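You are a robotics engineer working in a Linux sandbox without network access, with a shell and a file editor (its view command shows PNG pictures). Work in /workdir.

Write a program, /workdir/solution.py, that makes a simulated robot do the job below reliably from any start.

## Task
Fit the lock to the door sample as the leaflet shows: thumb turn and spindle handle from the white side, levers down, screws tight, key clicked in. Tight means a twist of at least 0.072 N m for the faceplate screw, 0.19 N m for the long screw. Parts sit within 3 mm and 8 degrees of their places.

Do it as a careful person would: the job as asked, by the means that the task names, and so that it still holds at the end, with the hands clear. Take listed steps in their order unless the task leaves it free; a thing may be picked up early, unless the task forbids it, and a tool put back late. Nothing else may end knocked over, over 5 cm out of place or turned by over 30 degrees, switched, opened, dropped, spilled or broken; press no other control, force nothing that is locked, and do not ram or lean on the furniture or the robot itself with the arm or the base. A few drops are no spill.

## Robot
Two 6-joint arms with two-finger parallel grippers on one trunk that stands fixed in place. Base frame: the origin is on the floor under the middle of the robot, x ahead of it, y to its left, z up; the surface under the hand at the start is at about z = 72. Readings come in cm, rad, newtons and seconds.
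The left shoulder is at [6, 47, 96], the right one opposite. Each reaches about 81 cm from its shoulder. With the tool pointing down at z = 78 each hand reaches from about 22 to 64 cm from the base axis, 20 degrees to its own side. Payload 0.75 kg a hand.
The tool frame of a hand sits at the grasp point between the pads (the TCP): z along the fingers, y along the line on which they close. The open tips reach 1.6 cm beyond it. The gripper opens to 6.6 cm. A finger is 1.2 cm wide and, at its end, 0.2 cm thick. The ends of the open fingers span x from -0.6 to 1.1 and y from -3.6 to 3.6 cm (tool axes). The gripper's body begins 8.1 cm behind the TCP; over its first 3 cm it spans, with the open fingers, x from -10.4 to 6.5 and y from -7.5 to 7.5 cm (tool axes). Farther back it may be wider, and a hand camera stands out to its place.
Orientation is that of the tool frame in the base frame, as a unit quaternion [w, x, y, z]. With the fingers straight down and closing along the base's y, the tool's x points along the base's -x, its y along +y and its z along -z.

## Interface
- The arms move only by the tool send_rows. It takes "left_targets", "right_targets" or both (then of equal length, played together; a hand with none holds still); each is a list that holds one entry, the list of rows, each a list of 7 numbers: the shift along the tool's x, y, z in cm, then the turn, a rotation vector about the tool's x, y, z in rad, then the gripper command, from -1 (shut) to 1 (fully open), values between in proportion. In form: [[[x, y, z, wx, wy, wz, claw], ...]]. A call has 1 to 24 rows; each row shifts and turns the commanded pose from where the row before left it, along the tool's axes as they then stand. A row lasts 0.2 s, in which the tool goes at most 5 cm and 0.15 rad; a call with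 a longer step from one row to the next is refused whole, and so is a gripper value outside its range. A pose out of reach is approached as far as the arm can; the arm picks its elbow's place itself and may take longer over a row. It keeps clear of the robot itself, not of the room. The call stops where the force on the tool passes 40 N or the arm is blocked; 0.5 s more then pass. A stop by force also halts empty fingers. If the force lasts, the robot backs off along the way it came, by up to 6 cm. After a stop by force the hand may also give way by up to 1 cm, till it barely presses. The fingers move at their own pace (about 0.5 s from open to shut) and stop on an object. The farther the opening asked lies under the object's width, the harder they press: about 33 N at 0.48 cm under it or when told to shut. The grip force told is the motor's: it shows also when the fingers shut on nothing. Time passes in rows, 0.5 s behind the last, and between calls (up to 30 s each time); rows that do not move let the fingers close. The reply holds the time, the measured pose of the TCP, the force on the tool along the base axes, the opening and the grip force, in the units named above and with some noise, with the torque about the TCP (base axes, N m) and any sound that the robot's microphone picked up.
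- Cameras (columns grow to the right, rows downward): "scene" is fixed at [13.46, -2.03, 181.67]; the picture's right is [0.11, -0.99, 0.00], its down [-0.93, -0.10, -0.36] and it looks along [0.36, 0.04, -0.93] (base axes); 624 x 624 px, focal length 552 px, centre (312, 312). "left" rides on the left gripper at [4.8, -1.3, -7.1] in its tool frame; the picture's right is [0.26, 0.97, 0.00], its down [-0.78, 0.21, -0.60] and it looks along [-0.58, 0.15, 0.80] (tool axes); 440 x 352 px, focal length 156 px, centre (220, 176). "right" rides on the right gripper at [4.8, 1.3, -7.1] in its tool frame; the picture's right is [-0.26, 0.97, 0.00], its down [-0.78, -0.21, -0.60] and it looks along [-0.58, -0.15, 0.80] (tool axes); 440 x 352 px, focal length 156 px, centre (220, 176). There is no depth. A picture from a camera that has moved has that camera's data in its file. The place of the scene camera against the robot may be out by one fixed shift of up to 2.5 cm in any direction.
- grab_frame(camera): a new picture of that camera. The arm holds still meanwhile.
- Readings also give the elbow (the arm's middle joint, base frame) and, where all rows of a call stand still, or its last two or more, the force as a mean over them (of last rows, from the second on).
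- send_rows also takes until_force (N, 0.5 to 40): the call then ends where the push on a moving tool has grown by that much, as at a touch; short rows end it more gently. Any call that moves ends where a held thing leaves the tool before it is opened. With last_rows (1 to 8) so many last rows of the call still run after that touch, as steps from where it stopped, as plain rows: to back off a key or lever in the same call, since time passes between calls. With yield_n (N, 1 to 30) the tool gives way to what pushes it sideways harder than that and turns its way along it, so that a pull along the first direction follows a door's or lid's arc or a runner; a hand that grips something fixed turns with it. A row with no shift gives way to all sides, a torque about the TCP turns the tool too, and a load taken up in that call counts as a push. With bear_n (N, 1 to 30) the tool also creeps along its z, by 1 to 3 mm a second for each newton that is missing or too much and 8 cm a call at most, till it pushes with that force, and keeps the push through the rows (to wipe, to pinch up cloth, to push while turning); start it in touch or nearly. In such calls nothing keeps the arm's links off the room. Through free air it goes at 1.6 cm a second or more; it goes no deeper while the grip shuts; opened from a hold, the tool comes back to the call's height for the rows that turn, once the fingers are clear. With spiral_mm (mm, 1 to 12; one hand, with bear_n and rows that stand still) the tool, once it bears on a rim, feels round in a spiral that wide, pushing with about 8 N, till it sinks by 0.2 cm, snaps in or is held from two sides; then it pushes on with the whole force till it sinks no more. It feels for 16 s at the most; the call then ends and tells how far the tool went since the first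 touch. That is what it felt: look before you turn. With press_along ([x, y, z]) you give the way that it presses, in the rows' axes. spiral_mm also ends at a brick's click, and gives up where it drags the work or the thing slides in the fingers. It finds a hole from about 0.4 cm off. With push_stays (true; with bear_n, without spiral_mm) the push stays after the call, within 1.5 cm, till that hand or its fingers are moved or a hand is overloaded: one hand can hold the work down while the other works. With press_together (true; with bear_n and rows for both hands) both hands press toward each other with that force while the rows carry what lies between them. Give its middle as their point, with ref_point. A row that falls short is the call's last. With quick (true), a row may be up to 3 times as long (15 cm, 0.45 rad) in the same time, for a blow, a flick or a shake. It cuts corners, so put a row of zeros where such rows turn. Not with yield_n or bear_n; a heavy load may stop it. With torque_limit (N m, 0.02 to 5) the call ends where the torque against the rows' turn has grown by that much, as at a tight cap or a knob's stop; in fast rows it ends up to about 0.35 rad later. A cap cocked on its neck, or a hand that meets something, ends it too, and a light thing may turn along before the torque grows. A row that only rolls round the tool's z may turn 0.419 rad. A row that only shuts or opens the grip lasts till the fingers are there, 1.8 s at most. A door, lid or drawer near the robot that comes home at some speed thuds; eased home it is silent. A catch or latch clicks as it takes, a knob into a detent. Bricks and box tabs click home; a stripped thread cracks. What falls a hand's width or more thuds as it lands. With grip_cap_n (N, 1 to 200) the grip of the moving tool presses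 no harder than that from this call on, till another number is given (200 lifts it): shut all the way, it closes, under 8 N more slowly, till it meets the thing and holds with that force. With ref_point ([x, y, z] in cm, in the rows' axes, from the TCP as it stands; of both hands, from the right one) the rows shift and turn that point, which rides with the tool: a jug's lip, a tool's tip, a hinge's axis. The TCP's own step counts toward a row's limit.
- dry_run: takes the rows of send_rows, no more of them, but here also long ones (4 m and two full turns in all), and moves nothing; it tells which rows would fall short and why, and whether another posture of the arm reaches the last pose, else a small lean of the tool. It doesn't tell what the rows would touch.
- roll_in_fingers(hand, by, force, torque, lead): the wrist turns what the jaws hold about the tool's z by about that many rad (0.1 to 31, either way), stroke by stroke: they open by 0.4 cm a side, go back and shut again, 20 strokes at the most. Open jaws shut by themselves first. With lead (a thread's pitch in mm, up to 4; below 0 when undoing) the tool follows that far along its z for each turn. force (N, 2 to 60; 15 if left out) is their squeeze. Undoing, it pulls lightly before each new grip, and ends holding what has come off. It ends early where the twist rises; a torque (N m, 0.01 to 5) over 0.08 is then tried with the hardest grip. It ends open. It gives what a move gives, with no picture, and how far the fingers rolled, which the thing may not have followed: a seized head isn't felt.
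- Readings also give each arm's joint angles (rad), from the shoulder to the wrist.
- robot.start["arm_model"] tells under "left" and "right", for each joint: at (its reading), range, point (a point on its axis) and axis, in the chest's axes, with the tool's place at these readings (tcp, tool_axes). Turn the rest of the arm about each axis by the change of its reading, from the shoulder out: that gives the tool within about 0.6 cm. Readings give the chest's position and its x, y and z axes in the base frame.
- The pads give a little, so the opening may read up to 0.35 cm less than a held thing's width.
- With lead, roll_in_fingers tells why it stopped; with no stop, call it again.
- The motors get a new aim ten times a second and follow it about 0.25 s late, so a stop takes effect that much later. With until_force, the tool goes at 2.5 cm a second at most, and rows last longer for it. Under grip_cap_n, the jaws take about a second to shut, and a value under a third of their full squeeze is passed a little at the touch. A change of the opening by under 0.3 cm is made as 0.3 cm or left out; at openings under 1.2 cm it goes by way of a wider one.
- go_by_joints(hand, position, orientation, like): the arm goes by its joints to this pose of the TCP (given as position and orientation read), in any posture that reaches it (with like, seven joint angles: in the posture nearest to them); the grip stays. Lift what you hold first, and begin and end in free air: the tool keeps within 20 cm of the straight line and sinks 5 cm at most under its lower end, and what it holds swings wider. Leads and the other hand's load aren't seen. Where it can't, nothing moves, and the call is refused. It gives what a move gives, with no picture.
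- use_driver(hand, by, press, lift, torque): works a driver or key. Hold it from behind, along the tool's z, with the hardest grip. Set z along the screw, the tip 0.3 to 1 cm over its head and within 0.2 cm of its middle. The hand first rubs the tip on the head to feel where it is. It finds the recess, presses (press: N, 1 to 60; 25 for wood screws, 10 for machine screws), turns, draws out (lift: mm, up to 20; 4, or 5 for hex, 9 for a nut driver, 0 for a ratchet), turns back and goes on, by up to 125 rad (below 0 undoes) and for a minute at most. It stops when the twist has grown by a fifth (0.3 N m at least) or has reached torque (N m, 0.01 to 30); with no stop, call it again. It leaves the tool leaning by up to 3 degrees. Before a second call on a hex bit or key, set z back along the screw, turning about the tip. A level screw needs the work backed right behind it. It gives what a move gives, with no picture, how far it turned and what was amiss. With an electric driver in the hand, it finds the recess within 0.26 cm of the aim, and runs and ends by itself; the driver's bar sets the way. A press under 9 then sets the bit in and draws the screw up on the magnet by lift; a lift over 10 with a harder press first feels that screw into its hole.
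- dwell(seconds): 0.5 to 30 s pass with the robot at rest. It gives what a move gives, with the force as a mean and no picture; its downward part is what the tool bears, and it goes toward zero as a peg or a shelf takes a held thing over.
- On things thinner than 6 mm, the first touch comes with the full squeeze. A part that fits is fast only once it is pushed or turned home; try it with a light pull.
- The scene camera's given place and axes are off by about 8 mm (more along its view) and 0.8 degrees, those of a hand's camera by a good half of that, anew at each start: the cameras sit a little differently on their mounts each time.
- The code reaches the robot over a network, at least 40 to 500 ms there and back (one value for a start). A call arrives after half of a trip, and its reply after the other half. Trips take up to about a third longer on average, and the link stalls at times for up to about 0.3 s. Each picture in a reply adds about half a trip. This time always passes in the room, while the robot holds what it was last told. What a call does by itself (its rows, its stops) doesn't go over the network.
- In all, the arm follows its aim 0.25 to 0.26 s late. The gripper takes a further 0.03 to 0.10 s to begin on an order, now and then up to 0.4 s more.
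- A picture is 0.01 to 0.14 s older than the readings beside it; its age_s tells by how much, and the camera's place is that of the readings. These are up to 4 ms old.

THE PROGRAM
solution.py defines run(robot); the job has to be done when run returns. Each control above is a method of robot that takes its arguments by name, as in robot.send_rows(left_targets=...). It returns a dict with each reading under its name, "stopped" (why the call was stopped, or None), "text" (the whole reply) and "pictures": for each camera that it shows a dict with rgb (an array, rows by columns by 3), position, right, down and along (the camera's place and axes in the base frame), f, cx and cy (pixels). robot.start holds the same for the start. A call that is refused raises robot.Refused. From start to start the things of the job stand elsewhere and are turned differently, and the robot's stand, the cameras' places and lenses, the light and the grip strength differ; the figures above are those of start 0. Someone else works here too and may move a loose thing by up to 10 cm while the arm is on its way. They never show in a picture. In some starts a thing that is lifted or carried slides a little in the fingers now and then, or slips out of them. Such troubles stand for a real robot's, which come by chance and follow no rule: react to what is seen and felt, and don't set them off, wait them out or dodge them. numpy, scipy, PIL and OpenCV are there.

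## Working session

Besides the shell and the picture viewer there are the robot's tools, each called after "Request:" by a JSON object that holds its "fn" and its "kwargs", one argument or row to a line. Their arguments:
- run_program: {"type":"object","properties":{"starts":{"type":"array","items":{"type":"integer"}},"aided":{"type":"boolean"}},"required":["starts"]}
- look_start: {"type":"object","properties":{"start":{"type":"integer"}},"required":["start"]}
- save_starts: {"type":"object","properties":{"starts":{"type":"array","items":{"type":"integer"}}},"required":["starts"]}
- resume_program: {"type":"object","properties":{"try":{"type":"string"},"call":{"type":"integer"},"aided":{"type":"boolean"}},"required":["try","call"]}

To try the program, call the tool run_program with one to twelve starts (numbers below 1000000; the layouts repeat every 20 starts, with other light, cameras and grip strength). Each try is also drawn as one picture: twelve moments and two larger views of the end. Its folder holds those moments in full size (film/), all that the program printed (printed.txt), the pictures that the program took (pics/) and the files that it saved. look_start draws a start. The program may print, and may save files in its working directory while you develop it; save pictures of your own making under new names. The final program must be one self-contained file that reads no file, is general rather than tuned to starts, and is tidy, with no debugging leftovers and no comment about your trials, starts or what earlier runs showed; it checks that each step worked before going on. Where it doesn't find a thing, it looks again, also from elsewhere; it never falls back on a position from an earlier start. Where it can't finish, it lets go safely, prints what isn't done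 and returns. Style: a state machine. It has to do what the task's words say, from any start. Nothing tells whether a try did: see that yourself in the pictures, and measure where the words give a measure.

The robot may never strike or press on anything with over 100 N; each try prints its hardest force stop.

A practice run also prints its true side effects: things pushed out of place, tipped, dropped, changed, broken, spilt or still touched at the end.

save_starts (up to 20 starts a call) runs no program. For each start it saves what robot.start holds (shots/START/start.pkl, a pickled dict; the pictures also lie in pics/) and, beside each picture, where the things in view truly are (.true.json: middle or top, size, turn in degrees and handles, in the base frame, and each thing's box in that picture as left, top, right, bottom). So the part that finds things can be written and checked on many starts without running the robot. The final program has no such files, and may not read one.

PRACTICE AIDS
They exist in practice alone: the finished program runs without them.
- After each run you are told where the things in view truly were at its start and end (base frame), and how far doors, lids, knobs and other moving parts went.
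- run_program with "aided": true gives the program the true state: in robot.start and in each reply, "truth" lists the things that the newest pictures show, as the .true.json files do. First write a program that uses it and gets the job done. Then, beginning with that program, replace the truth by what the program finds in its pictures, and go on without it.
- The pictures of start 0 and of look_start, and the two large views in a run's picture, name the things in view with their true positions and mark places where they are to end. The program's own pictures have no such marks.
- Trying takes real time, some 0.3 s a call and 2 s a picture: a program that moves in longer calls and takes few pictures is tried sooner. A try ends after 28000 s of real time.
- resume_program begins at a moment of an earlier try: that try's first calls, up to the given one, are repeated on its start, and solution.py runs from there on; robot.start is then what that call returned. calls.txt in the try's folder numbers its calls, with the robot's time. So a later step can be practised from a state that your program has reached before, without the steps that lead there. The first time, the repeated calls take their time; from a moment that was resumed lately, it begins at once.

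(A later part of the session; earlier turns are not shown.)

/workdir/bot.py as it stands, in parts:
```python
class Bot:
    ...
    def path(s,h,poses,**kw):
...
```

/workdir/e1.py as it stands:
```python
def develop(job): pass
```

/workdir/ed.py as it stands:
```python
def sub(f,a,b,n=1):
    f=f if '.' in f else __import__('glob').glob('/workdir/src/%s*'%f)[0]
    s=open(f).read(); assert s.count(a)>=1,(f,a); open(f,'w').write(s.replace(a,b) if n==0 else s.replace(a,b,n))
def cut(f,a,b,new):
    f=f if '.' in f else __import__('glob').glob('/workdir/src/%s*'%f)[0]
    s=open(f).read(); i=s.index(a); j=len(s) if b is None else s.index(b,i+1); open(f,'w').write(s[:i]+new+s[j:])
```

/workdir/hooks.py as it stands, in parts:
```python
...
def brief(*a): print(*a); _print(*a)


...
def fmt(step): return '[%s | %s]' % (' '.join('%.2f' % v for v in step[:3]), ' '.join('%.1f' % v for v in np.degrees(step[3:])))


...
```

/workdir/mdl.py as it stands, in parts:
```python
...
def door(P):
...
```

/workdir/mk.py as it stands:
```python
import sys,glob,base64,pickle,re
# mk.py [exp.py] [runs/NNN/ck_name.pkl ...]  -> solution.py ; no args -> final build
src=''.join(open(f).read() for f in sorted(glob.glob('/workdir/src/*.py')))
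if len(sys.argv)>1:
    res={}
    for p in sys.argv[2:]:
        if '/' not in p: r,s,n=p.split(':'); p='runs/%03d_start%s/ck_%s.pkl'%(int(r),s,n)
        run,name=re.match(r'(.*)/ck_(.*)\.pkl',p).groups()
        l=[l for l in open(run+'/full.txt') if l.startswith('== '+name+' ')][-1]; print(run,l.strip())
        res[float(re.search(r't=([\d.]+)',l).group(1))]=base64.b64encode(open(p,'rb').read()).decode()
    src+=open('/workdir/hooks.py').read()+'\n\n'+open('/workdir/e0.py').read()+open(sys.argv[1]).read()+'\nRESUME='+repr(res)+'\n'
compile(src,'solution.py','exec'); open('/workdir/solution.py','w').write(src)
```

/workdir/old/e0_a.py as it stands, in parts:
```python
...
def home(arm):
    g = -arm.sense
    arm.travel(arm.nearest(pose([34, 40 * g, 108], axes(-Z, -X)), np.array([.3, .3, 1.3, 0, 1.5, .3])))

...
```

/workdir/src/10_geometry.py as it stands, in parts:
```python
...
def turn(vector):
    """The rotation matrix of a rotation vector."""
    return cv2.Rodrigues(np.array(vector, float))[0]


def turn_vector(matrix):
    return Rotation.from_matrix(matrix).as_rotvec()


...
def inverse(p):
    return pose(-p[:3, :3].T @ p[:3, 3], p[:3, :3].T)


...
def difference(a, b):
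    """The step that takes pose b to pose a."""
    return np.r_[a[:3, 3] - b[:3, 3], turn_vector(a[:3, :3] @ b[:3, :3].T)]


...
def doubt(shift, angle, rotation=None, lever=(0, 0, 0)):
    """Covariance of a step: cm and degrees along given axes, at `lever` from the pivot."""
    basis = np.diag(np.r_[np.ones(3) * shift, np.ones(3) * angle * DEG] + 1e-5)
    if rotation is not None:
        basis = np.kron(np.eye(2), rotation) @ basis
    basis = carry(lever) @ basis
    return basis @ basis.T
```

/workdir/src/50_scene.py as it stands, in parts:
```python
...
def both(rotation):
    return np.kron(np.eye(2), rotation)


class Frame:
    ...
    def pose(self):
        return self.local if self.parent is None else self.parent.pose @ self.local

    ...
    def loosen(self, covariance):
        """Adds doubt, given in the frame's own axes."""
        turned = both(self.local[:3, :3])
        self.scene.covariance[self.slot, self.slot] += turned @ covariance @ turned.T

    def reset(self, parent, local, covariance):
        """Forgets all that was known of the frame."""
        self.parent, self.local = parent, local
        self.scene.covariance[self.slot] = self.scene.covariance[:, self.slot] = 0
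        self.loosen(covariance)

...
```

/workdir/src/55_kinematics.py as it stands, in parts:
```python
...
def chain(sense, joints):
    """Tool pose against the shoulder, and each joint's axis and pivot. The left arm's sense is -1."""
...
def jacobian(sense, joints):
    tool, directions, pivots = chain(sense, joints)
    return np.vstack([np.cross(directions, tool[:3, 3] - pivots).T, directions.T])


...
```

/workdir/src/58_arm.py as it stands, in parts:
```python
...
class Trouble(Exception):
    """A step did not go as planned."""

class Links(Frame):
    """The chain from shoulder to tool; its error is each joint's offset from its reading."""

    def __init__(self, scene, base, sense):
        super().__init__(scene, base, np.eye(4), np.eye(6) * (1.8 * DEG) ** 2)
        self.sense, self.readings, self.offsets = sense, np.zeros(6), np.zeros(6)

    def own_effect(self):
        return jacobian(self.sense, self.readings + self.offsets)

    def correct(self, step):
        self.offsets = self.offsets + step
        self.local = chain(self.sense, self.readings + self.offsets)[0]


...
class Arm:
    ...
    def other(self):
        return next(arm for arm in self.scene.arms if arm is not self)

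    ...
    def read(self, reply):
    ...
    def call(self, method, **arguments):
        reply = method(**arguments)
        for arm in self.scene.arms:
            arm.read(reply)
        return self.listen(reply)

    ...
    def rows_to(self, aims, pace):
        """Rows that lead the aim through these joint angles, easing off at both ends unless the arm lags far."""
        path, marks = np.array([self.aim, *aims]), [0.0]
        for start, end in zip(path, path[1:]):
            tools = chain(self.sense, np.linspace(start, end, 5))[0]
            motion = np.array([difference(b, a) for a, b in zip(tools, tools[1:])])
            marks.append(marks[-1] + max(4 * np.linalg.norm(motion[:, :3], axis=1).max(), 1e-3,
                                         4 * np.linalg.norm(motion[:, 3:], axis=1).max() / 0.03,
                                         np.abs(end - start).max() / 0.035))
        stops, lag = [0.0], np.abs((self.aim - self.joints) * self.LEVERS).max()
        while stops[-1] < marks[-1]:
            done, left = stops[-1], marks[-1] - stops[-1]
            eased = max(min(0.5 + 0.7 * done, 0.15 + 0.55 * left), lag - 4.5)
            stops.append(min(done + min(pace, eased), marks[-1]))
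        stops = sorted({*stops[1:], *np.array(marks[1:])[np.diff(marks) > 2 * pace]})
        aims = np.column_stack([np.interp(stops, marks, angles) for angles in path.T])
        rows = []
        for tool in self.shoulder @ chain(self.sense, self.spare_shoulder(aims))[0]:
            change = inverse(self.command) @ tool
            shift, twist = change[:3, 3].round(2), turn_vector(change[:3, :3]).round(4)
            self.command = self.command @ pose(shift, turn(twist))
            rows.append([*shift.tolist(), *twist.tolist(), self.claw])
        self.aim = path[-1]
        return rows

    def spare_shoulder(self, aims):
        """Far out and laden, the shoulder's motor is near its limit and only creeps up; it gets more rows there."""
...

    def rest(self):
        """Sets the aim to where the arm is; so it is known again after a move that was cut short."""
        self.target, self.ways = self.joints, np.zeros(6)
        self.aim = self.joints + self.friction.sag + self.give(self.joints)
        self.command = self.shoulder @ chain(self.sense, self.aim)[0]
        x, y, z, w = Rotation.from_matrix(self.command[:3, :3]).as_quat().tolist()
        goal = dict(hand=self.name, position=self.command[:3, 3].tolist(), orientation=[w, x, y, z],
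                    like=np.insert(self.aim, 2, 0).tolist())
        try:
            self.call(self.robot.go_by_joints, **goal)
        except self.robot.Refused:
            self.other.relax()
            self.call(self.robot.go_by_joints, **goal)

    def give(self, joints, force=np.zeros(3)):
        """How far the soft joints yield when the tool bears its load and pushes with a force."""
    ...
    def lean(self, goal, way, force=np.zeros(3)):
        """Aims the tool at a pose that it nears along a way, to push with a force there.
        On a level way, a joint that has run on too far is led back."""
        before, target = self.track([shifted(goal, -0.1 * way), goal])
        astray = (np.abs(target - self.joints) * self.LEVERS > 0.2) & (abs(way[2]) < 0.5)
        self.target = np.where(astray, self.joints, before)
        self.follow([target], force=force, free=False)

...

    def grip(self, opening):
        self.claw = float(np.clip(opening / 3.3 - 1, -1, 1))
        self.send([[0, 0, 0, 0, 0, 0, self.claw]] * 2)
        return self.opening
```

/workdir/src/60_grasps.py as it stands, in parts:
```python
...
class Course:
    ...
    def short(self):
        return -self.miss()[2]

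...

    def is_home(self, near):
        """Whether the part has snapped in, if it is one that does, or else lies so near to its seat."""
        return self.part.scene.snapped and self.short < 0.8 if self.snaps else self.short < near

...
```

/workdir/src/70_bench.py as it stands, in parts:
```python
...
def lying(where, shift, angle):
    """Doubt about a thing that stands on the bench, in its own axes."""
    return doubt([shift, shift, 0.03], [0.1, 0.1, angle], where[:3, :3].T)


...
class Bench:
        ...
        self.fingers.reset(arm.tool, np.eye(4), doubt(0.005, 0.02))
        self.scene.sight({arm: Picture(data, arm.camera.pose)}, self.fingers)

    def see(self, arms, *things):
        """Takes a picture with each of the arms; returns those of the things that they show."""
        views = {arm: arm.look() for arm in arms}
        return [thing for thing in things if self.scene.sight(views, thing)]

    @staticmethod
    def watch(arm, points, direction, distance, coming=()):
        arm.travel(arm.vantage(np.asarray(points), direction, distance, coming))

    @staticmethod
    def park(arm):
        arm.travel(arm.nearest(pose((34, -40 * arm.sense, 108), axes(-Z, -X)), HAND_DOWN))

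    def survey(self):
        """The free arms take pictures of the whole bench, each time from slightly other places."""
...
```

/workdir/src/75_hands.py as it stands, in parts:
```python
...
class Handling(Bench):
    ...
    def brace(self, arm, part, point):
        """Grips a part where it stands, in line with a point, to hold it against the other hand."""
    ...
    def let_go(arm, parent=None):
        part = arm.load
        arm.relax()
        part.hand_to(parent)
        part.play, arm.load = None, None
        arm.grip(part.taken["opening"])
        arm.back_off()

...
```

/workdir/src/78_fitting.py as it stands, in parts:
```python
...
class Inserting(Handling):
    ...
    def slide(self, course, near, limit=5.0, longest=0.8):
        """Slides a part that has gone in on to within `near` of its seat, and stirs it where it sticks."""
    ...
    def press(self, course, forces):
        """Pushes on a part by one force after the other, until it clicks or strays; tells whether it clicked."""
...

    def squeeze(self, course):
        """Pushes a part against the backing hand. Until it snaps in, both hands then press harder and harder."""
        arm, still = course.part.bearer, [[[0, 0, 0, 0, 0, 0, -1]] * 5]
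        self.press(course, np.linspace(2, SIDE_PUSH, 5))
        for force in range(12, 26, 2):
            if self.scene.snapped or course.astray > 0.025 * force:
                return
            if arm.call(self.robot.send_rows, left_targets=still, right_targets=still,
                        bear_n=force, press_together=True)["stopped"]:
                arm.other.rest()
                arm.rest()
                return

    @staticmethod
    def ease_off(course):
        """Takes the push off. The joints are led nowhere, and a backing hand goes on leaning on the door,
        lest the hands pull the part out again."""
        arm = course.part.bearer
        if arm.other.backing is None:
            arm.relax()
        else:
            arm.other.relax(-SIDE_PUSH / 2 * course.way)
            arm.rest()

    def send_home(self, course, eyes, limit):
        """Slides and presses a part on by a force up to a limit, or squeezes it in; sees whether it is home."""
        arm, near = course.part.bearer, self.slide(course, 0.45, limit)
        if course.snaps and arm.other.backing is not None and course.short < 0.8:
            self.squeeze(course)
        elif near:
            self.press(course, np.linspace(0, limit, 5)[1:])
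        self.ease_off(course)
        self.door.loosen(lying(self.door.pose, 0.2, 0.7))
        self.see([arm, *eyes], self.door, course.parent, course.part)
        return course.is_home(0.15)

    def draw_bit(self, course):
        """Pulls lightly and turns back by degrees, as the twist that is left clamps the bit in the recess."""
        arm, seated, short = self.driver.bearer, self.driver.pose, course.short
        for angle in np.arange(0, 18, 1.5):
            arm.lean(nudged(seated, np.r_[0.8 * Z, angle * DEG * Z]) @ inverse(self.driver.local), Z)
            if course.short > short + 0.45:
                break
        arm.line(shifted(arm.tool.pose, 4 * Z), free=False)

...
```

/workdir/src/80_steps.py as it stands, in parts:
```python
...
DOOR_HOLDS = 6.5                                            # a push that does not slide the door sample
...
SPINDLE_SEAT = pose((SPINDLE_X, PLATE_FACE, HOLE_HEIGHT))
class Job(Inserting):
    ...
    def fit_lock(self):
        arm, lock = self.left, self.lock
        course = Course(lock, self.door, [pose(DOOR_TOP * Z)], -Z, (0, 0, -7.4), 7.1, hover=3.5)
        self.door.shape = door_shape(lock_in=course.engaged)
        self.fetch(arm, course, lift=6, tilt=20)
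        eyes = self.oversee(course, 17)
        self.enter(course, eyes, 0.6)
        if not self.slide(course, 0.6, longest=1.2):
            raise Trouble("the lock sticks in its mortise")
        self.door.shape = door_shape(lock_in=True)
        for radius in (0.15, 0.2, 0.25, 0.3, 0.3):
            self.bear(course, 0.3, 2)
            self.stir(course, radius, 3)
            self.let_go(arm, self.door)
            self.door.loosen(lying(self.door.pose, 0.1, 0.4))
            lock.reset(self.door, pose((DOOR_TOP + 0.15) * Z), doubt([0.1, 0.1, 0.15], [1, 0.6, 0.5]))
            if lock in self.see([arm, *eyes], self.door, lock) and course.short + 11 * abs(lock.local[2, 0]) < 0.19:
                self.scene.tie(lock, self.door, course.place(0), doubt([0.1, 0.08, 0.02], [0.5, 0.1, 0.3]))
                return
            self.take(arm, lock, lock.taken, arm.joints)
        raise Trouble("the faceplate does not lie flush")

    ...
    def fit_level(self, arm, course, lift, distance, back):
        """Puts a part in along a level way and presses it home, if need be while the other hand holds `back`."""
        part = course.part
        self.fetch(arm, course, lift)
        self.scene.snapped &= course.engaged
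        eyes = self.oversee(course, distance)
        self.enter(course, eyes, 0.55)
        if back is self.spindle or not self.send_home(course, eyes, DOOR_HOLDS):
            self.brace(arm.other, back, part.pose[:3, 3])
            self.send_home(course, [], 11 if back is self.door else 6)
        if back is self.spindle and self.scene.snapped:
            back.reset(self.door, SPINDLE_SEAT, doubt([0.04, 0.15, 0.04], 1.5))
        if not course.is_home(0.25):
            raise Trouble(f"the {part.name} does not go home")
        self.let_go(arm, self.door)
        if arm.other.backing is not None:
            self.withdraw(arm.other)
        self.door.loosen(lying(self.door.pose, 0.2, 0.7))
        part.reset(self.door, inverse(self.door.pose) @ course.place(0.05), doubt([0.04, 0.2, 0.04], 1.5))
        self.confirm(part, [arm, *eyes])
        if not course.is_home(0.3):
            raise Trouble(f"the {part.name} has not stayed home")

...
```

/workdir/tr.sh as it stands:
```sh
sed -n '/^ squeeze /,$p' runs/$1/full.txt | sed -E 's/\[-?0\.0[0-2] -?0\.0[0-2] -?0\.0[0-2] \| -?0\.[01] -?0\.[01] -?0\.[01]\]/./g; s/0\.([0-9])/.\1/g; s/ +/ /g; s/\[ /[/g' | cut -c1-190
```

```bash
cd /workdir && sh tr.sh 135_start304 | tail -28; echo; grep -n "pop" runs/13[01]_start*/full.txt runs/129*/full.txt 2>/dev/null | head -30; sed -n '/^== SOCKET/,/^== KEY/p' runs/131_start313/full.txt | grep -v "^  fit" | cut -c1-220 | head -80
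```

```text
 squeeze socket handle -89/32u 91/42u [55.73 3.78 84.29] [56.12 -11.87 85.13]
 ~c674 l n2 miss [.18 .14 -.21] | l [-.02 -.00 .01 | .1 .2 -.1] F[-11 10 3] lag1.7 w1.7 | r . F[-16 -10 4] lag1.5 w1.7
 ~c675 r n2 miss [.18 .15 -.21] | l . F[-11 10 3] lag1.7 w1.7 | r . F[-4 -6 2] lag1.8 w1.7
 ~c676 l n3 miss [.18 .15 -.21] | l . F[-4 7 3] lag2.7 w1.7 | r . F[-5 -6 2] lag1.8 w1.7
 ~c677 r n3 miss [.18 .17 -.19] | l . F[-5 10 5] lag2.7 w1.7 | r [.01 .02 -.02 | .0 -.2 .1] F[-10 -11 3] lag2.8 w1.7
 ~c678 l n3 miss [.18 .18 -.19] | l [-.01 -.00 .03 | -.1 .0 -.0] F[-5 10 3] lag3.8 w1.7 | r . F[-11 -11 2] lag2.8 w1.7
 ~c679 r n3 miss [.17 .17 -.18] | l . F[-4 11 2] lag3.8 w1.7 | r . F[-8 -13 2] lag3.9 w1.7
 ~c680 l n3 miss [.17 .17 -.18] | l [.00 -.04 -.00 | .0 .2 .0] F[1 9 2] lag4.9 w1.6 | r . F[-8 -12 3] lag3.9 w1.7
 ~c681 r n3 miss [.18 .19 -.15] | l . F[1 8 0] lag4.9 w1.6 | r [.00 .03 -.02 | .0 .0 .0] F[-12 -16 3] lag5.0 w1.7
 ~c682 l n3 miss [.19 .19 -.14] | l [.01 -.04 .00 | -.2 .0 .1] F[-4 16 2] lag6.1 w1.6 | r . F[-13 -16 2] lag5.0 w1.7
 ~c683 r n3 miss [.19 .14 -.04] | l . F[-3 15 0] lag6.1 w1.6 | r [.01 .11 .03 | .2 -.2 .1] F[-12 -18 2] lag6.1 w1.7
 ~c684 l n2 miss [.2 .14 -.03] | l [-.00 -.05 -.00 | -.2 .0 .1] F[1 15 1] lag7.2 w1.6 | r . F[-10 -17 2] lag6.1 w1.7
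 ~c685 r n2 miss [.19 .14 .05] | l . F[0 15 1] lag7.2 w1.6 | r [-.01 .09 -.01 | .1 -.0 .0] F[-10 -20 2] lag7.2 w1.7
 ~c686 r n5 12 miss [.2 .19 .1 ] | l [.05 -.07 -.03 | -.0 .0 -.1] F[-10 22 3] lag7.2 w1.6 | r [.01 .05 -.06 | .1 .1 -.0] F[-10 -20 2] lag7.2 w1.6
 ~c687 r n5 14 miss [.16 .18 .15] | l [.01 -.09 -.05 | .0 .0 -.3] F[-13 24 2] lag7.2 w1.6 | r [-.03 .05 .00 | .0 -.0 .1] F[-8 -20 2] lag7.1 w1.6
 ~c688 r n5 16 miss [.1 .29 .33] | l [.10 -.27 -.12 | .3 .0 -.6] F[-17 26 2] lag7.1 w1.5 | r [-.07 .17 -.11 | -.1 .1 -.1] F[-5 -20 3] lag7.0 w1.6
 [689] heard: snap
 ~c689 r n5 18 miss [.07 .39 .49] | l [.07 -.15 .02 | .3 .0 -.4] F[-21 30 3] lag7.1 w1.5 | r [-.05 .16 -.11 | .0 .0 -.1] F[-4 -20 3] lag6.9 w1.5
together 18 True 9.266969439921223
 [690] stopped in row 2 (left hand): the force on the tool passed its limit at 40 N (the readings are from after the stop); the commanded pose is now the measured one
 ~c690 l ease_off.relax n3 miss [-.03 .43 .53] | l [-.00 -.01 -.03 | -.3 .1 -.8] F[6 -1 3] lag4.2 w1.5 | r [-.11 .04 -.04 | .0 .2 -.1] F[-6 -2 0] lag6.8 w1.5
 ~c691 l ease_off.relax.rest n0 miss [-.06 .41 .54] | l [-.03 .01 .02 | -.0 .1 -.0] F[-8 4 0] lag1.8 w1.5 | r [-.03 .01 .01 | .1 .1 .0] F[-6 -3 2] lag6.8 w1.5
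 TROUBLE c691 stopped in row 2 (left hand): the force on the tool passed its limit at 40 N (the readings are from after the stop); the commanded pose is now the measured one < send follow re
TROUBLE stopped in row 2 (left hand): the force on the tool passed its limit at 40 N (the readings are from after the stop); the commanded pose is now the measured one
cpu 9 rss 214

runs/131_start311/full.txt:105:  [609] heard: pop
runs/131_start312/full.txt:106:  [623] heard: pop
runs/131_start313/full.txt:107:  [653] heard: pop
runs/131_start313/full.txt:125:  [711] heard: pop
runs/131_start313/full.txt:138:  [768] heard: pop
== SOCKET  call 567  t=1011.4  cpu 114
 took r socket handle w1.82 -43/90d q[ 0.5  0.8  1.4 -0.   1.   0.7]
 took l socket handle w1.57 -102/36u q[0.6 0.7 1.1 0.9 1.1 0.4]
 took r socket handle w1.68 35/12u q[ 1.2  0.1  1.9  1.2 -0.6  1.7]
 enter [-0.02 -0.   -0.27] [-0.05  0.    0.56] 90/42u
 slide 0.76@1(-1,0) 0.26@0(0,1)
 squeeze socket handle -90/32u 90/43u
 press 0.24@2(-0,1) 0.23@4(-0,1) 0.23@6(-0,1) 0.22@8(-0,1) 0.15@10(-0,0)
  [651] heard: snap
 together c651 12 miss [-0.06  0.06 -0.09] snap True | l [-0.01 -0.03 0.00 | -0.0 0.1 0.0] F[-7. 22.  3.] | r [-0.05 0.05 -0.03 | -0.1 0.1 0.0] F[ -2. -16.  -3.]
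 squeezed [-0.06  0.06 -0.09]
  [653] heard: pop
 seat [-0.04  0.06 -0.05] []
 TROUBLE c654 the socket handle does not go home < fit_level fit_socket
Could not snap the socket handle on: the socket handle does not go home
 haul left 0.12
 regain True
 enter [-0.13 -0.08 -0.17] [-0.08 -0.03  0.63] 90/42u
 slide 0.70@1(-1,0) 0.27@0(0,1)
 squeeze socket handle -90/32u 91/42u
 press 0.24@2(0,1) 0.23@4(0,1) 0.22@6(0,1) 0.20@8(0,1) 0.16@10(1,1)
  [706] heard: snap
 together c706 12 miss [-0.    0.12 -0.08] snap True | l [-0.00 -0.02 0.04 | -0.0 0.1 -0.0] F[-7. 23.  4.] | r [-0.05 0.08 -0.02 | -0.1 -0.1 0.1] F[  2. -14.  -4.]
 squeezed [-0.    0.12 -0.08]
 seat [-0.02  0.12 -0.05] []
  [711] heard: pop
 TROUBLE c717 the socket handle has not stayed home < fit_level fit_socket
Could not snap the socket handle on: the socket handle has not stayed home
 took r socket handle w1.68 89/33u q[0.4 0.6 1.7 1.4 0.9 1. ]
 slide 
 squeeze socket handle -91/33u 89/33u
  [763] heard: snap
 press 0.17@2(-0,2) 0.11@4(0,1) 0.07@6(0,2) 0.07@8(0,2) 0.03@10(-0,1)
 squeezed [-0.02  0.12 -0.03]
 seat [0.01 0.07 0.  ] []
  [768] heard: pop
 TROUBLE c774 the socket handle has not stayed home < fit_level fit_socket
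Could not snap the socket handle on: the socket handle has not stayed home
 took r socket handle w1.68 89/32u q[0.4 0.6 1.7 1.4 0.9 0.9]
 slide 
 squeeze socket handle -90/34u 89/32u
  [820] heard: snap
 press 0.04@2(-1,2) 0.04@4(-1,2) 0.04@6(-1,1) 0.01@8(-1,1)
 squeezed [-0.14  0.06 -0.01]
 seat [-0.02  0.08 -0.08] []
 final [-0.02  0.02 -0.16]
== KEY  call 831  t=1443.9  cpu 145
```

```bash
cd /workdir && sed -n '648,656p;704,718p;760,775p;818,832p' runs/131_start313/calls.txt | cut -c1-260; grep -n -B3 -A6 "heard: pop" runs/131_start311/full.txt runs/131_start312/full.txt | cut -c1-200
```

```text
648 1146.0 s send_rows
649 1147.0 s send_rows
650 1148.4 s send_rows
651 1150.0 s send_rows
652 1151.4 s send_rows
653 1152.3 s go_by_joints
654 1152.4 s grab_frame
655 1153.6 s go_by_joints
656 1154.4 s go_by_joints
704 1236.2 s send_rows
705 1237.4 s send_rows
706 1239.0 s send_rows
707 1240.2 s send_rows
708 1241.1 s go_by_joints
709 1241.2 s grab_frame
710 1242.3 s send_rows
711 1243.5 s send_rows
712 1245.3 s send_rows
713 1246.1 s go_by_joints
714 1247.3 s send_rows
715 1249.1 s send_rows
716 1249.2 s grab_frame
717 1249.3 s grab_frame
718 1250.7 s go_by_joints
760 1331.7 s send_rows
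761 1333.1 s send_rows
762 1334.1 s send_rows
763 1335.3 s send_rows
764 1336.5 s send_rows
765 1337.4 s go_by_joints
766 1337.5 s grab_frame
767 1338.6 s send_rows
768 1339.6 s send_rows
769 1341.4 s send_rows
770 1342.3 s go_by_joints
771 1343.5 s send_rows
772 1345.2 s send_rows
773 1345.3 s grab_frame
774 1345.5 s grab_frame
775 1346.8 s go_by_joints
818 1431.6 s send_rows
819 1432.8 s send_rows
820 1434.0 s send_rows
821 1435.4 s send_rows
822 1436.3 s go_by_joints
823 1436.3 s grab_frame
824 1437.5 s send_rows
825 1438.5 s send_rows
826 1440.1 s send_rows
827 1440.9 s go_by_joints
828 1442.1 s send_rows
829 1443.9 s send_rows
830 1444.0 s grab_frame
831 1444.2 s grab_frame
832 1450.3 s send_rows
runs/131_start311/full.txt-102-  fit260 c607 r spindle handle 0.00/0 [0.00 0.00 0.00 | 0.0 0.0 0.0] chi 0.0 UNSEEN
runs/131_start311/full.txt-103-  fit261 c607 r socket handle 0.77/81 [0.00 -0.10 -0.03 | 0.2 0.3 -0.4] chi 0.7 SHIFT(0.62)
runs/131_start311/full.txt-104- seat [ 0.03  0.1  -0.16] []
runs/131_start311/full.txt:105:  [609] heard: pop
runs/131_start311/full.txt-106-  [610] heard: snap
runs/131_start311/full.txt-107- final [ 0.01  0.01 -0.1 ]
runs/131_start311/full.txt-108-== KEY  call 615  t=1157.7  cpu 86
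runs/131_start311/full.txt-109- took r key w5.36 -3/45d q[ 0.6  1.1  1.  -0.9  0.5  1.3]
runs/131_start311/full.txt-110-  fit270 c634 lr key 0.76/82 [0.02 -0.02 -0.00 | 0.3 1.1 -1.7] chi 0.9 SHIFT(0.59)
runs/131_start311/full.txt-111- took l key w0.12 -109/-10u q[0.6 0.5 1.5 1.9 1.4 0.6]
--
runs/131_start312/full.txt-103-  fit262 c619 r spindle handle 0.00/0 [0.00 0.00 0.00 | 0.0 0.0 0.0] chi 0.0 UNSEEN
runs/131_start312/full.txt-104-  fit263 c619 r socket handle 0.71/55 [-0.00 -0.39 0.13 | 0.5 0.1 -0.8] chi 1.6 SHIFT(0.36)
runs/131_start312/full.txt-105- seat [ 0.13  0.19 -0.09] []
runs/131_start312/full.txt:106:  [623] heard: pop
runs/131_start312/full.txt-107-  [624] heard: snap
runs/131_start312/full.txt-108- final [ 0.02 -0.01 -0.03]
runs/131_start312/full.txt-109-== KEY  call 627  t=1132.1  cpu 138
runs/131_start312/full.txt-110- took r key w2.41 133/90u q[0.5 1.  1.  0.  1.1 1.4]
runs/131_start312/full.txt-111- took l key w0.15 -99/42u q[0.8 0.7 0.9 0.8 1.1 0.5]
runs/131_start312/full.txt-112- took r key w2.41 76/47u q[ 0.9  0.4  1.4  0.5  0.7 -2.6]
```

```bash
cd /workdir && cat > x1.py <<'EOF'
def develop(job):
    L, R = job.left, job.right
    def show(tag, r=None):
        brief(tag, [l for l in (r or {'text':''})['text'].split('\n') if 'heard' in l or 'stopped' in l], job.scene.snapped, *['| %s %s F%s w%.2f' % (a.name[0], fmt(difference(a.measured, P[a])), a.force.round(0), a.opening) for a in (L, R)])
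        for a in (L, R): P[a] = a.measured
    for a in (L, R): a.read(job.robot.start); a.claw = -1.0; a.force = np.array(job.robot.start[a.name + '_contact_force'])
    P = {a: a.measured for a in (L, R)}; job.scene.snapped = True
    show('start')
    def dwell(t): L.call(job.robot.dwell, seconds=t)
    for step in STEPS.split(';'):
        exec(step.strip(), globals(), dict(L=L, R=R, job=job, dwell=dwell)); show(step)
    raise SystemExit
EOF
cat > x1.sh <<'EOF'
(echo "STEPS='''$1'''"; cat x1.py) > /tmp/x.py; python3 mk.py /tmp/x.py 131:313:SOCKET
EOF
sh x1.sh "R.grip(2.97); dwell(1); L.rest(); L.grip(3); dwell(1)"; grep -n "force" e0.py | head -5
```

```text
runs/131_start313 == SOCKET  call 567  t=1011.4  cpu 114
48:def _l2(self, goal, way, force=np.zeros(3)):
49:    r = _lean2(self, goal, way, force)
52:        m = DEV['course'].miss(); DEV.setdefault('trail', []).append('%.2f@%.0f(%.0f,%.0f)' % (-m[2], np.linalg.norm(force), 10 * m[0], 10 * m[1]))
```

Request:
{"fn": "resume_program", "kwargs": {
  "try": "131_start313",
  "call": 710
}}

```text
start 313: the program ran to its end; ended at 1249 s after 5 calls; force stops 0; side effects: none; picture: runs/137_start313/film.png
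truly, at the start (base frame, cm): mortise lock middle [55.0, 16.9, 77.5], turned -77.0 degrees; lock cylinder middle [58.9, 38.3, 74.5], turned 167.0 degrees; spindle handle middle [39.2, 31.4, 72.9], turned -8.0 degrees; socket handle middle [52.8, -22.2, 72.9], turned -16.0 degrees; door key middle [70.2, -19.8, 74.4], turned -86.0 degrees; faceplate screw middle [48.0, -34.1, 76.8], turned -104.0 degrees; faceplate screw middle [47.0, -38.0, 76.8], turned -104.0 degrees; long screw middle [46.1, -41.9, 75.4], turned -104.0 degrees; door sample middle [57.0, -5.0, 81.2], turned -90.0 degrees; screw stand middle [47.0, -38.0, 74.2], turned -104.0 degrees; electric cross screwdriver middle [64.8, -35.8, 87.9], turned -71.0 degrees; way bar (green end pushed in: it drives in; red: o middle [64.4, -36.0, 82.8], slid to 0.5 (shut -0.5, open 0.5); lock holder middle [55.0, 16.9, 74.0], turned -77.0 degrees
truly, at the end (base frame, cm): mortise lock middle [42.9, -5.2, 87.7], turned -90.0 degrees; lock cylinder middle [39.1, -3.7, 85.4], turned -92.0 degrees; spindle handle middle [46.5, -3.4, 80.5], turned -91.0 degrees; socket handle middle [46.3, -10.8, 80.6], turned 88.0 degrees; door key middle [70.2, -19.8, 74.4], turned -86.0 degrees; long screw middle [37.7, -5.1, 88.0], turned 170.0 degrees; door sample middle [43.0, -5.1, 81.2], turned -90.0 degrees; lock holder middle [55.0, 17.0, 74.0], turned -76.0 degrees; screw stand middle [47.0, -38.0, 74.2], turned -105.0 degrees; key rest middle [70.2, -20.0, 73.0], turned -86.0 degrees; way bar (green end pushed in: it drives in; red: o middle [64.7, -36.1, 82.8], slid to 0.5 (shut -0.5, open 0.5); electric cross screwdriver middle [65.0, -35.8, 87.9], turned -54.0 degrees; electric cross screwdriver shaft middle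 [65.2, -35.7, 77.5], turned to -6855.8 degrees (shut 0.0, open 360.0); tool block middle [65.2, -35.7, 75.5], turned -72.0 degrees; cylinder rest middle [58.6, 37.2, 73.0], turned -126.0 degrees
truly, parts that move: way bar (green end pushed in: it drives in; red: o slides from -5 (shut) to 5 (open) mm: 5 at the start, 5 to 5 on the way, 5 at the end; electric cross screwdriver shaft turns from 0 (shut) to 360 (open) degrees: -6855.8 at the start, -6855.8 to -6855.8 on the way, -6855.8 at the end
start [] True | l [0.00 0.00 0.00 | 0.0 0.0 0.0] F[ 3.  9. -0.] w1.57 | r [0.00 0.00 0.00 | 0.0 0.0 0.0] F[-4.  1.  0.] w1.68
R.grip(2.97) [] False | l [0.04 -0.01 0.01 | -0.1 -0.4 -0.2] F[ 2.  8. -1.] w1.57 | r [0.07 0.06 0.09 | 0.3 -0.4 0.3] F[-0. -0. -1.] w2.97
 dwell(1) [] False | l [0.01 -0.01 0.02 | -0.1 -0.1 0.0] F[ 2.  8. -1.] w1.57 | r [0.00 0.00 0.00 | 0.0 0.0 0.0] F[ 0.  0. -1.] w2.97
 L.rest() [] False | l [-0.01 0.01 -0.03 | 0.2 -0.0 -0.1] F[ 2. -2.  3.] w1.57 | r [0.00 -0.01 0.00 | 0.0 0.0 0.0] F[ 0. -0. -2.] w2.97
 L.grip(3) [] False | l [0.04 0.11 -0.01 | 0.1 -0.1 0.0] F[ 1. -1.  2.] w2.97 | r [0.00 0.01 0.00 | 0.0 0.0 0.0] F[ 1.  0. -1.] w2.97
 dwell(1) [] False | l [0.00 0.00 0.00 | 0.0 0.0 0.0] F[ 0. -1.  2.] w2.97 | r [0.00 0.00 0.00 | 0.0 0.0 0.0] F[ 1.  0. -1.] w2.97
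```

```bash
cd /workdir && sh x1.sh "dwell(2); L.rest(); L.grip(3); dwell(1); R.grip(2.97); dwell(1)"
```

```text
runs/131_start313 == SOCKET  call 567  t=1011.4  cpu 114
```

Request:
{"fn": "resume_program", "kwargs": {
  "try": "131_start313",
  "call": 710
}}

```text
start 313: the program ran to its end; ended at 1252 s after 6 calls; force stops 0; side effects: none; picture: runs/138_start313/film.png
truly, at the start (base frame, cm): mortise lock middle [55.0, 16.9, 77.5], turned -77.0 degrees; lock cylinder middle [58.9, 38.3, 74.5], turned 167.0 degrees; spindle handle middle [39.2, 31.4, 72.9], turned -8.0 degrees; socket handle middle [52.8, -22.2, 72.9], turned -16.0 degrees; door key middle [70.2, -19.8, 74.4], turned -86.0 degrees; faceplate screw middle [48.0, -34.1, 76.8], turned -104.0 degrees; faceplate screw middle [47.0, -38.0, 76.8], turned -104.0 degrees; long screw middle [46.1, -41.9, 75.4], turned -104.0 degrees; door sample middle [57.0, -5.0, 81.2], turned -90.0 degrees; screw stand middle [47.0, -38.0, 74.2], turned -104.0 degrees; electric cross screwdriver middle [64.8, -35.8, 87.9], turned -71.0 degrees; way bar (green end pushed in: it drives in; red: o middle [64.4, -36.0, 82.8], slid to 0.5 (shut -0.5, open 0.5); lock holder middle [55.0, 16.9, 74.0], turned -77.0 degrees
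truly, at the end (base frame, cm): mortise lock middle [42.9, -5.2, 87.7], turned -90.0 degrees; lock cylinder middle [39.1, -3.7, 85.4], turned -92.0 degrees; spindle handle middle [46.5, -3.2, 80.5], turned -95.0 degrees; socket handle middle [46.4, -11.0, 80.5], turned 89.0 degrees; door key middle [70.2, -19.8, 74.4], turned -86.0 degrees; door sample middle [43.0, -5.1, 81.2], turned -90.0 degrees; lock holder middle [55.0, 17.0, 74.0], turned -76.0 degrees; screw stand middle [47.0, -38.0, 74.2], turned -105.0 degrees; key rest middle [70.2, -20.0, 73.0], turned -86.0 degrees; way bar (green end pushed in: it drives in; red: o middle [64.7, -36.1, 82.8], slid to 0.5 (shut -0.5, open 0.5); electric cross screwdriver middle [65.0, -35.8, 87.9], turned -54.0 degrees; electric cross screwdriver shaft middle [65.2, -35.7, 77.5], turned to -6855.8 degrees (shut 0.0, open 360.0); tool block middle [65.2, -35.7, 75.5], turned -72.0 degrees; cylinder rest middle [58.6, 37.2, 73.0], turned -126.0 degrees
truly, parts that move: way bar (green end pushed in: it drives in; red: o slides from -5 (shut) to 5 (open) mm: 5 at the start, 5 to 5 on the way, 5 at the end; electric cross screwdriver shaft turns from 0 (shut) to 360 (open) degrees: -6855.8 at the start, -6855.8 to -6855.8 on the way, -6855.8 at the end
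start [] True | l [0.00 0.00 0.00 | 0.0 0.0 0.0] F[ 3.  9. -0.] w1.57 | r [0.00 0.00 0.00 | 0.0 0.0 0.0] F[-4.  1.  0.] w1.68
dwell(2) [] True | l [0.01 0.00 0.00 | 0.0 -0.0 -0.1] F[ 2.  9. -0.] w1.57 | r [0.00 0.00 0.00 | 0.0 0.0 0.0] F[-4.  0.  0.] w1.68
 L.rest() [] False | l [-0.01 0.08 -0.02 | 0.2 -0.2 0.0] F[ 2. -2.  5.] w1.57 | r [0.05 -0.14 0.02 | -0.1 -0.1 0.3] F[-4. -1. -0.] w1.68
 L.grip(3) [] False | l [-0.01 0.02 -0.01 | 0.1 0.1 -0.2] F[ 1. -1.  2.] w2.97 | r [0.00 0.01 0.00 | 0.0 0.0 0.0] F[-4. -2. -0.] w1.68
 dwell(1) [] False | l [0.00 0.00 0.00 | 0.0 0.0 0.0] F[ 1. -1.  2.] w2.97 | r [0.00 0.00 0.00 | 0.0 0.0 0.0] F[-4. -2.  0.] w1.68
 R.grip(2.97) [] False | l [0.00 0.00 0.00 | 0.0 0.0 0.0] F[ 1. -1.  2.] w2.97 | r [0.00 0.02 0.02 | 0.1 0.0 -0.0] F[-0. -0. -0.] w2.97
 dwell(1) [] False | l [0.00 0.00 0.00 | 0.0 0.0 0.0] F[ 1. -1.  2.] w2.97 | r [0.00 0.00 0.00 | 0.0 0.0 0.0] F[0. 0. 0.] w2.97
```

```bash
cd /workdir && python3 - <<'EOF'
s=open('x1.py').read()
s=s.replace("    for step in STEPS","""    def both(w, **k):
        c = w / 3.3 - 1; L.claw = R.claw = c; rows = [[[0, 0, 0, 0, 0, 0, c]] * 2]; r = L.call(job.robot.send_rows, left_targets=rows, right_targets=rows, **k)
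    for step in STEPS""").replace("dwell=dwell","dwell=dwell, both=both")
open('x1.py','w').write(s)
EOF
sh x1.sh "both(3); dwell(1); L.rest(); dwell(1)"
```

```text
runs/131_start313 == SOCKET  call 567  t=1011.4  cpu 114
```

Request:
{"fn": "resume_program", "kwargs": {
  "try": "131_start313",
  "call": 710
}}

```text
start 313: the program ran to its end; ended at 1247 s after 4 calls; force stops 0; side effects: wj inner is still touched; picture: runs/139_start313/film.png
truly, at the start (base frame, cm): mortise lock middle [55.0, 16.9, 77.5], turned -77.0 degrees; lock cylinder middle [58.9, 38.3, 74.5], turned 167.0 degrees; spindle handle middle [39.2, 31.4, 72.9], turned -8.0 degrees; socket handle middle [52.8, -22.2, 72.9], turned -16.0 degrees; door key middle [70.2, -19.8, 74.4], turned -86.0 degrees; faceplate screw middle [48.0, -34.1, 76.8], turned -104.0 degrees; faceplate screw middle [47.0, -38.0, 76.8], turned -104.0 degrees; long screw middle [46.1, -41.9, 75.4], turned -104.0 degrees; door sample middle [57.0, -5.0, 81.2], turned -90.0 degrees; screw stand middle [47.0, -38.0, 74.2], turned -104.0 degrees; electric cross screwdriver middle [64.8, -35.8, 87.9], turned -71.0 degrees; way bar (green end pushed in: it drives in; red: o middle [64.4, -36.0, 82.8], slid to 0.5 (shut -0.5, open 0.5); lock holder middle [55.0, 16.9, 74.0], turned -77.0 degrees
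truly, at the end (base frame, cm): mortise lock middle [42.9, -5.2, 87.7], turned -90.0 degrees; lock cylinder middle [39.1, -3.7, 85.4], turned -92.0 degrees; spindle handle middle [46.4, -3.2, 80.5], turned -91.0 degrees; socket handle middle [46.7, -10.9, 80.6], turned 14.0 degrees; door key middle [70.2, -19.8, 74.4], turned -86.0 degrees; door sample middle [43.0, -5.1, 81.2], turned -90.0 degrees; lock holder middle [55.0, 17.0, 74.0], turned -76.0 degrees; screw stand middle [47.0, -38.0, 74.2], turned -105.0 degrees; key rest middle [70.2, -20.0, 73.0], turned -86.0 degrees; way bar (green end pushed in: it drives in; red: o middle [64.7, -36.1, 82.8], slid to 0.5 (shut -0.5, open 0.5); electric cross screwdriver middle [65.0, -35.8, 87.9], turned -54.0 degrees; electric cross screwdriver shaft middle [65.2, -35.7, 77.5], turned to -6855.8 degrees (shut 0.0, open 360.0); tool block middle [65.2, -35.7, 75.5], turned -72.0 degrees; cylinder rest middle [58.6, 37.2, 73.0], turned -126.0 degrees
truly, parts that move: way bar (green end pushed in: it drives in; red: o slides from -5 (shut) to 5 (open) mm: 5 at the start, 5 to 5 on the way, 5 at the end; electric cross screwdriver shaft turns from 0 (shut) to 360 (open) degrees: -6855.8 at the start, -6855.8 to -6855.8 on the way, -6855.8 at the end
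start [] True | l [0.00 0.00 0.00 | 0.0 0.0 0.0] F[ 3.  9. -0.] w1.57 | r [0.00 0.00 0.00 | 0.0 0.0 0.0] F[-4.  1.  0.] w1.68
both(3) [] True | l [-1.10 -1.08 0.09 | -0.2 0.4 -0.8] F[ 0.  4. -1.] w3.01 | r [-0.01 -0.01 0.00 | -0.1 -0.0 0.3] F[-2. -1. -1.] w2.97
 dwell(1) [] True | l [0.00 0.00 0.00 | 0.0 0.0 0.0] F[-0.  3. -1.] w3.01 | r [0.00 0.00 0.00 | 0.0 0.0 0.0] F[-3. -1. -1.] w2.97
 L.rest() [] True | l [0.01 0.13 -0.11 | 0.4 -0.2 -0.1] F[ 2. -2.  1.] w2.97 | r [0.00 0.00 0.00 | 0.0 0.0 0.0] F[-3. -2. -2.] w2.97
 dwell(1) [] True | l [0.00 0.01 -0.01 | 0.0 -0.0 -0.1] F[ 2. -1.  1.] w2.97 | r [0.00 0.00 0.00 | 0.0 0.0 0.0] F[-3. -1. -1.] w2.97
```

```bash
cd /workdir && cat ed.py && python3 - <<'EOF'
from ed import *
sub('58_arm', '''    def rest(self):
        """Sets the aim to where the arm is; so it is known again after a move that was cut short."""
        self.target, self.ways = self.joints, np.zeros(6)
        self.aim = self.joints + self.friction.sag + self.give(self.joints)
''', '''    def rest(self, force=np.zeros(3)):
        """Sets the aim anew, to stay and push with a force; so it is known again after a move that was cut short."""
        self.target, self.ways = self.joints, np.zeros(6)
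        self.aim = self.joints + self.friction.sag + self.give(self.joints, force)
''')
EOF
grep -n "rest" e0.py hooks.py | head; sh x1.sh "L.rest(-4.75*Y); R.rest(4*Y); L.rest(-4*Y); dwell(1); both(3); dwell(1)"
```

```text
def sub(f,a,b,n=1):
    f=f if '.' in f else __import__('glob').glob('/workdir/src/%s*'%f)[0]
    s=open(f).read(); assert s.count(a)>=1,(f,a); open(f,'w').write(s.replace(a,b) if n==0 else s.replace(a,b,n))
def cut(f,a,b,new):
    f=f if '.' in f else __import__('glob').glob('/workdir/src/%s*'%f)[0]
    s=open(f).read(); i=s.index(a); j=len(s) if b is None else s.index(b,i+1); open(f,'w').write(s[:i]+new+s[j:])
hooks.py:94:        R = turn(Z * (T['cylinder rest']['yaw'] + 90) * DEG); return pose(c + R @ [.5, -1.45, 0], R)
runs/131_start313 == SOCKET  call 567  t=1011.4  cpu 114
```

Request:
{"fn": "resume_program", "kwargs": {
  "try": "131_start313",
  "call": 710
}}

```text
start 313: the program ran to its end; ended at 1249 s after 6 calls; force stops 0; side effects: wj inner is still touched; wj outer is still touched; picture: runs/140_start313/film.png
truly, at the start (base frame, cm): mortise lock middle [55.0, 16.9, 77.5], turned -77.0 degrees; lock cylinder middle [58.9, 38.3, 74.5], turned 167.0 degrees; spindle handle middle [39.2, 31.4, 72.9], turned -8.0 degrees; socket handle middle [52.8, -22.2, 72.9], turned -16.0 degrees; door key middle [70.2, -19.8, 74.4], turned -86.0 degrees; faceplate screw middle [48.0, -34.1, 76.8], turned -104.0 degrees; faceplate screw middle [47.0, -38.0, 76.8], turned -104.0 degrees; long screw middle [46.1, -41.9, 75.4], turned -104.0 degrees; door sample middle [57.0, -5.0, 81.2], turned -90.0 degrees; screw stand middle [47.0, -38.0, 74.2], turned -104.0 degrees; electric cross screwdriver middle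 [64.8, -35.8, 87.9], turned -71.0 degrees; way bar (green end pushed in: it drives in; red: o middle [64.4, -36.0, 82.8], slid to 0.5 (shut -0.5, open 0.5); lock holder middle [55.0, 16.9, 74.0], turned -77.0 degrees
truly, at the end (base frame, cm): mortise lock middle [42.9, -5.1, 87.7], turned -90.0 degrees; lock cylinder middle [39.1, -3.7, 85.4], turned -92.0 degrees; spindle handle middle [46.4, -3.2, 80.5], turned 178.0 degrees; socket handle middle [46.2, -10.9, 80.5], turned 177.0 degrees; door key middle [70.2, -19.8, 74.4], turned -86.0 degrees; door sample middle [43.0, -5.1, 81.2], turned -90.0 degrees; lock holder middle [55.0, 17.0, 74.0], turned -76.0 degrees; screw stand middle [47.0, -38.0, 74.2], turned -105.0 degrees; key rest middle [70.2, -20.0, 73.0], turned -86.0 degrees; way bar (green end pushed in: it drives in; red: o middle [64.7, -36.1, 82.8], slid to 0.5 (shut -0.5, open 0.5); electric cross screwdriver middle [65.0, -35.8, 87.9], turned -54.0 degrees; electric cross screwdriver shaft middle [65.2, -35.7, 77.5], turned to -6855.8 degrees (shut 0.0, open 360.0); tool block middle [65.2, -35.7, 75.5], turned -72.0 degrees; cylinder rest middle [58.6, 37.2, 73.0], turned -126.0 degrees
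truly, parts that move: way bar (green end pushed in: it drives in; red: o slides from -5 (shut) to 5 (open) mm: 5 at the start, 5 to 5 on the way, 5 at the end; electric cross screwdriver shaft turns from 0 (shut) to 360 (open) degrees: -6855.8 at the start, -6855.8 to -6855.8 on the way, -6855.8 at the end
start [] True | l [0.00 0.00 0.00 | 0.0 0.0 0.0] F[ 3.  9. -0.] w1.57 | r [0.00 0.00 0.00 | 0.0 0.0 0.0] F[-4.  1.  0.] w1.68
L.rest(-4.75*Y) [] False | l [-0.01 0.01 -0.05 | 0.2 0.2 0.1] F[2. 6. 6.] w1.57 | r [-0.02 -0.01 0.03 | 0.1 0.0 0.2] F[-5. -2.  0.] w1.68
 R.rest(4*Y) [] False | l [0.00 0.00 0.00 | 0.0 0.0 0.0] F[2. 8. 6.] w1.57 | r [0.00 0.01 0.01 | 0.0 0.0 0.0] F[ 2. -4. -0.] w1.68
 L.rest(-4*Y) [] False | l [-0.01 0.00 0.00 | 0.1 -0.1 0.0] F[4. 4. 4.] w1.57 | r [0.00 0.01 0.00 | 0.0 0.0 0.0] F[ 2. -4.  0.] w1.68
 dwell(1) [] False | l [0.01 0.00 0.00 | 0.0 0.0 0.0] F[4. 5. 5.] w1.57 | r [0.00 0.00 0.00 | 0.0 0.0 0.0] F[ 2. -4. -0.] w1.68
 both(3) [] True | l [-0.87 -0.75 -0.06 | 0.2 0.2 -0.7] F[ 4. -0.  1.] w3.01 | r [-0.61 0.91 0.13 | 0.4 0.0 0.9] F[ 3. -1. -2.] w3.01
 dwell(1) [] True | l [-0.01 0.00 0.00 | 0.0 0.0 0.0] F[ 4. -1.  0.] w3.01 | r [0.00 0.00 -0.01 | 0.0 0.0 0.0] F[ 2. -0. -1.] w3.01
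```

```bash
cd /workdir && python3 - <<'EOF'
from ed import *
sub('58_arm', '''    def rest(self, force=np.zeros(3)):
        """Sets the aim anew, to stay and push with a force; so it is known again after a move that was cut short."""
        self.target, self.ways = self.joints, np.zeros(6)
        self.aim = self.joints + self.friction.sag + self.give(self.joints, force)
''','''    def rest(self):
        """Sets the aim to where the arm is; so it is known again after a move that was cut short."""
        self.target, self.ways = self.joints, np.zeros(6)
        self.aim = self.joints + self.friction.sag + self.give(self.joints)
''')
sub('58_arm', '''        aims = np.column_stack([np.interp(stops, marks, angles) for angles in path.T])
        rows = []
        for tool in self.shoulder @ chain(self.sense, self.spare_shoulder(aims))[0]:
            change = inverse(self.command) @ tool
            shift, twist = change[:3, 3].round(2), turn_vector(change[:3, :3]).round(4)
            self.command = self.command @ pose(shift, turn(twist))
            rows.append([*shift.tolist(), *twist.tolist(), self.claw])
        self.aim = path[-1]
        return rows
''','''        aims = np.column_stack([np.interp(stops, marks, angles) for angles in path.T])
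        return [self.row_to(aim) for aim in self.spare_shoulder(aims)]

    def row_to(self, aim):
        change = inverse(self.command) @ self.shoulder @ chain(self.sense, aim)[0]
        shift, twist = change[:3, 3].round(2), turn_vector(change[:3, :3]).round(4)
        self.aim, self.command = aim, self.command @ pose(shift, turn(twist))
        return [*shift.tolist(), *twist.tolist(), self.claw]
''')
sub('58_arm', '''    def grip(self, opening):
        self.claw = float(np.clip(opening / 3.3 - 1, -1, 1))
''','''    def utmost(self, way):
        """The hardest push along a way; for more the aim would lead so far that the arm counts as blocked."""
        lead = self.give(self.joints, way) - self.give(self.joints)
        return 7 / np.linalg.norm(jacobian(self.sense, self.joints)[:3] @ lead)

    def fading_rows(self, way, opening):
        """Rows in which a push along a way fades; near its end the fingers go to an opening."""
        aims = [self.target + self.friction.sag + self.give(self.target, force * way) for force in (6.5, 4, 3, 0)]
        rows = [self.row_to(aim) for aim in ((self.aim + aims[0]) / 2, *aims[:2])]
        self.claw = claw_for(opening)
        return rows + [self.row_to(aim) for aim in aims[2:]]

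    def grip(self, opening):
        self.claw = claw_for(opening)
''')
sub('58_arm', '''class Links(Frame):''', '''def claw_for(opening):
    return float(np.clip(opening / 3.3 - 1, -1, 1))


class Links(Frame):''')
cut('78_fit', '    def squeeze(self, course):', '    @staticmethod\n    def ease_off', '''    def squeeze(self, course):
        """Both hands press a part and its mate together, harder and harder, until it snaps in. They then open
        at the same time, as a hand that held on alone could lever the two apart."""
        arm, still = course.part.bearer, [[0, 0, 0, 0, 0, 0, -1]] * 5
        ways = {arm.other: -course.way, arm: course.way}
        for force in np.linspace(0, min(hand.utmost(way) for hand, way in ways.items()), 7)[1:]:
            for hand, way in ways.items():
                hand.lean(hand.tool.pose, way, force * way)
            if self.scene.snapped:
                break
        for force in range(12, 28, 2):
            if self.scene.snapped or course.astray > 1 or not self.send_both(still, still, bear_n=force,
                                                                             press_together=True):
                break
        is_home = course.is_home()
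        openings = {hand: is_home * (hand.opening + 2) for hand in ways}
        if any(self.send_both(*(hand.fading_rows(ways[hand], openings[hand]) for hand in self.scene.arms))
               for _ in range(2)):
            self.rest_both()
        return is_home

    def send_both(self, left, right, **options):
        """Plays rows for both hands; tells whether they ran to their end."""
        stopped = self.left.call(self.robot.send_rows, left_targets=[left], right_targets=[right], **options)["stopped"]
        if stopped:
            self.rest_both()
        return not stopped

    def rest_both(self):
        for arm in self.scene.arms:
            arm.rest()

''')
cut('78_fit', '    def send_home(self', '    def draw_bit', '''    def send_home(self, course, eyes, limit, near):
        """Slides and presses a part on by a force up to a limit, or squeezes it in; tells whether it is home."""
        arm, is_close = course.part.bearer, self.slide(course, 0.45, limit)
        if course.snaps and arm.other.backing is not None and course.short < 0.8:
            if self.squeeze(course):
                return True
        else:
            self.press(course, np.linspace(0, limit, 5)[1:] if is_close else ())
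            self.ease_off(course)
        self.door.loosen(lying(self.door.pose, 0.2, 0.7))
        self.see([arm, *eyes], self.door, course.parent, course.part)
        return course.is_home(near)

''')
sub('60_gr','def is_home(self, near):','def is_home(self, near=0.3):')
cut('80_st','        if back is self.spindle or not self.send_home','        self.let_go(arm, self.door)\n        if arm.other.backing','''        if back is self.spindle or not self.send_home(course, eyes, DOOR_HOLDS, 0.15):
            self.brace(arm.other, back, part.pose[:3, 3])
            if not self.send_home(course, [], 11 if back is self.door else 6, 0.25):
                raise Trouble(f"the {part.name} does not go home")
        if back is self.spindle:
            back.reset(self.door, SPINDLE_SEAT, doubt([0.04, 0.15, 0.04], 1.5))
''')
sub('80_st','if not course.is_home(0.3):','if not course.is_home():')
EOF
sed -n '1,200p' e0.py | grep -n "squeeze\|send_home\|together" ; grep -n "squeeze\|send_home" hooks.py e1.py
```

```text
69:logged(Job, 'squeeze', lambda s, r, c: ' squeezed %s' % c.miss())
72:logged(Job, 'send_home', lambda s, r, c, *a: ' seat %s %s' % (c.miss(), [t[0] for t in T(c.part.name.split()[0], 'door s')]))
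```

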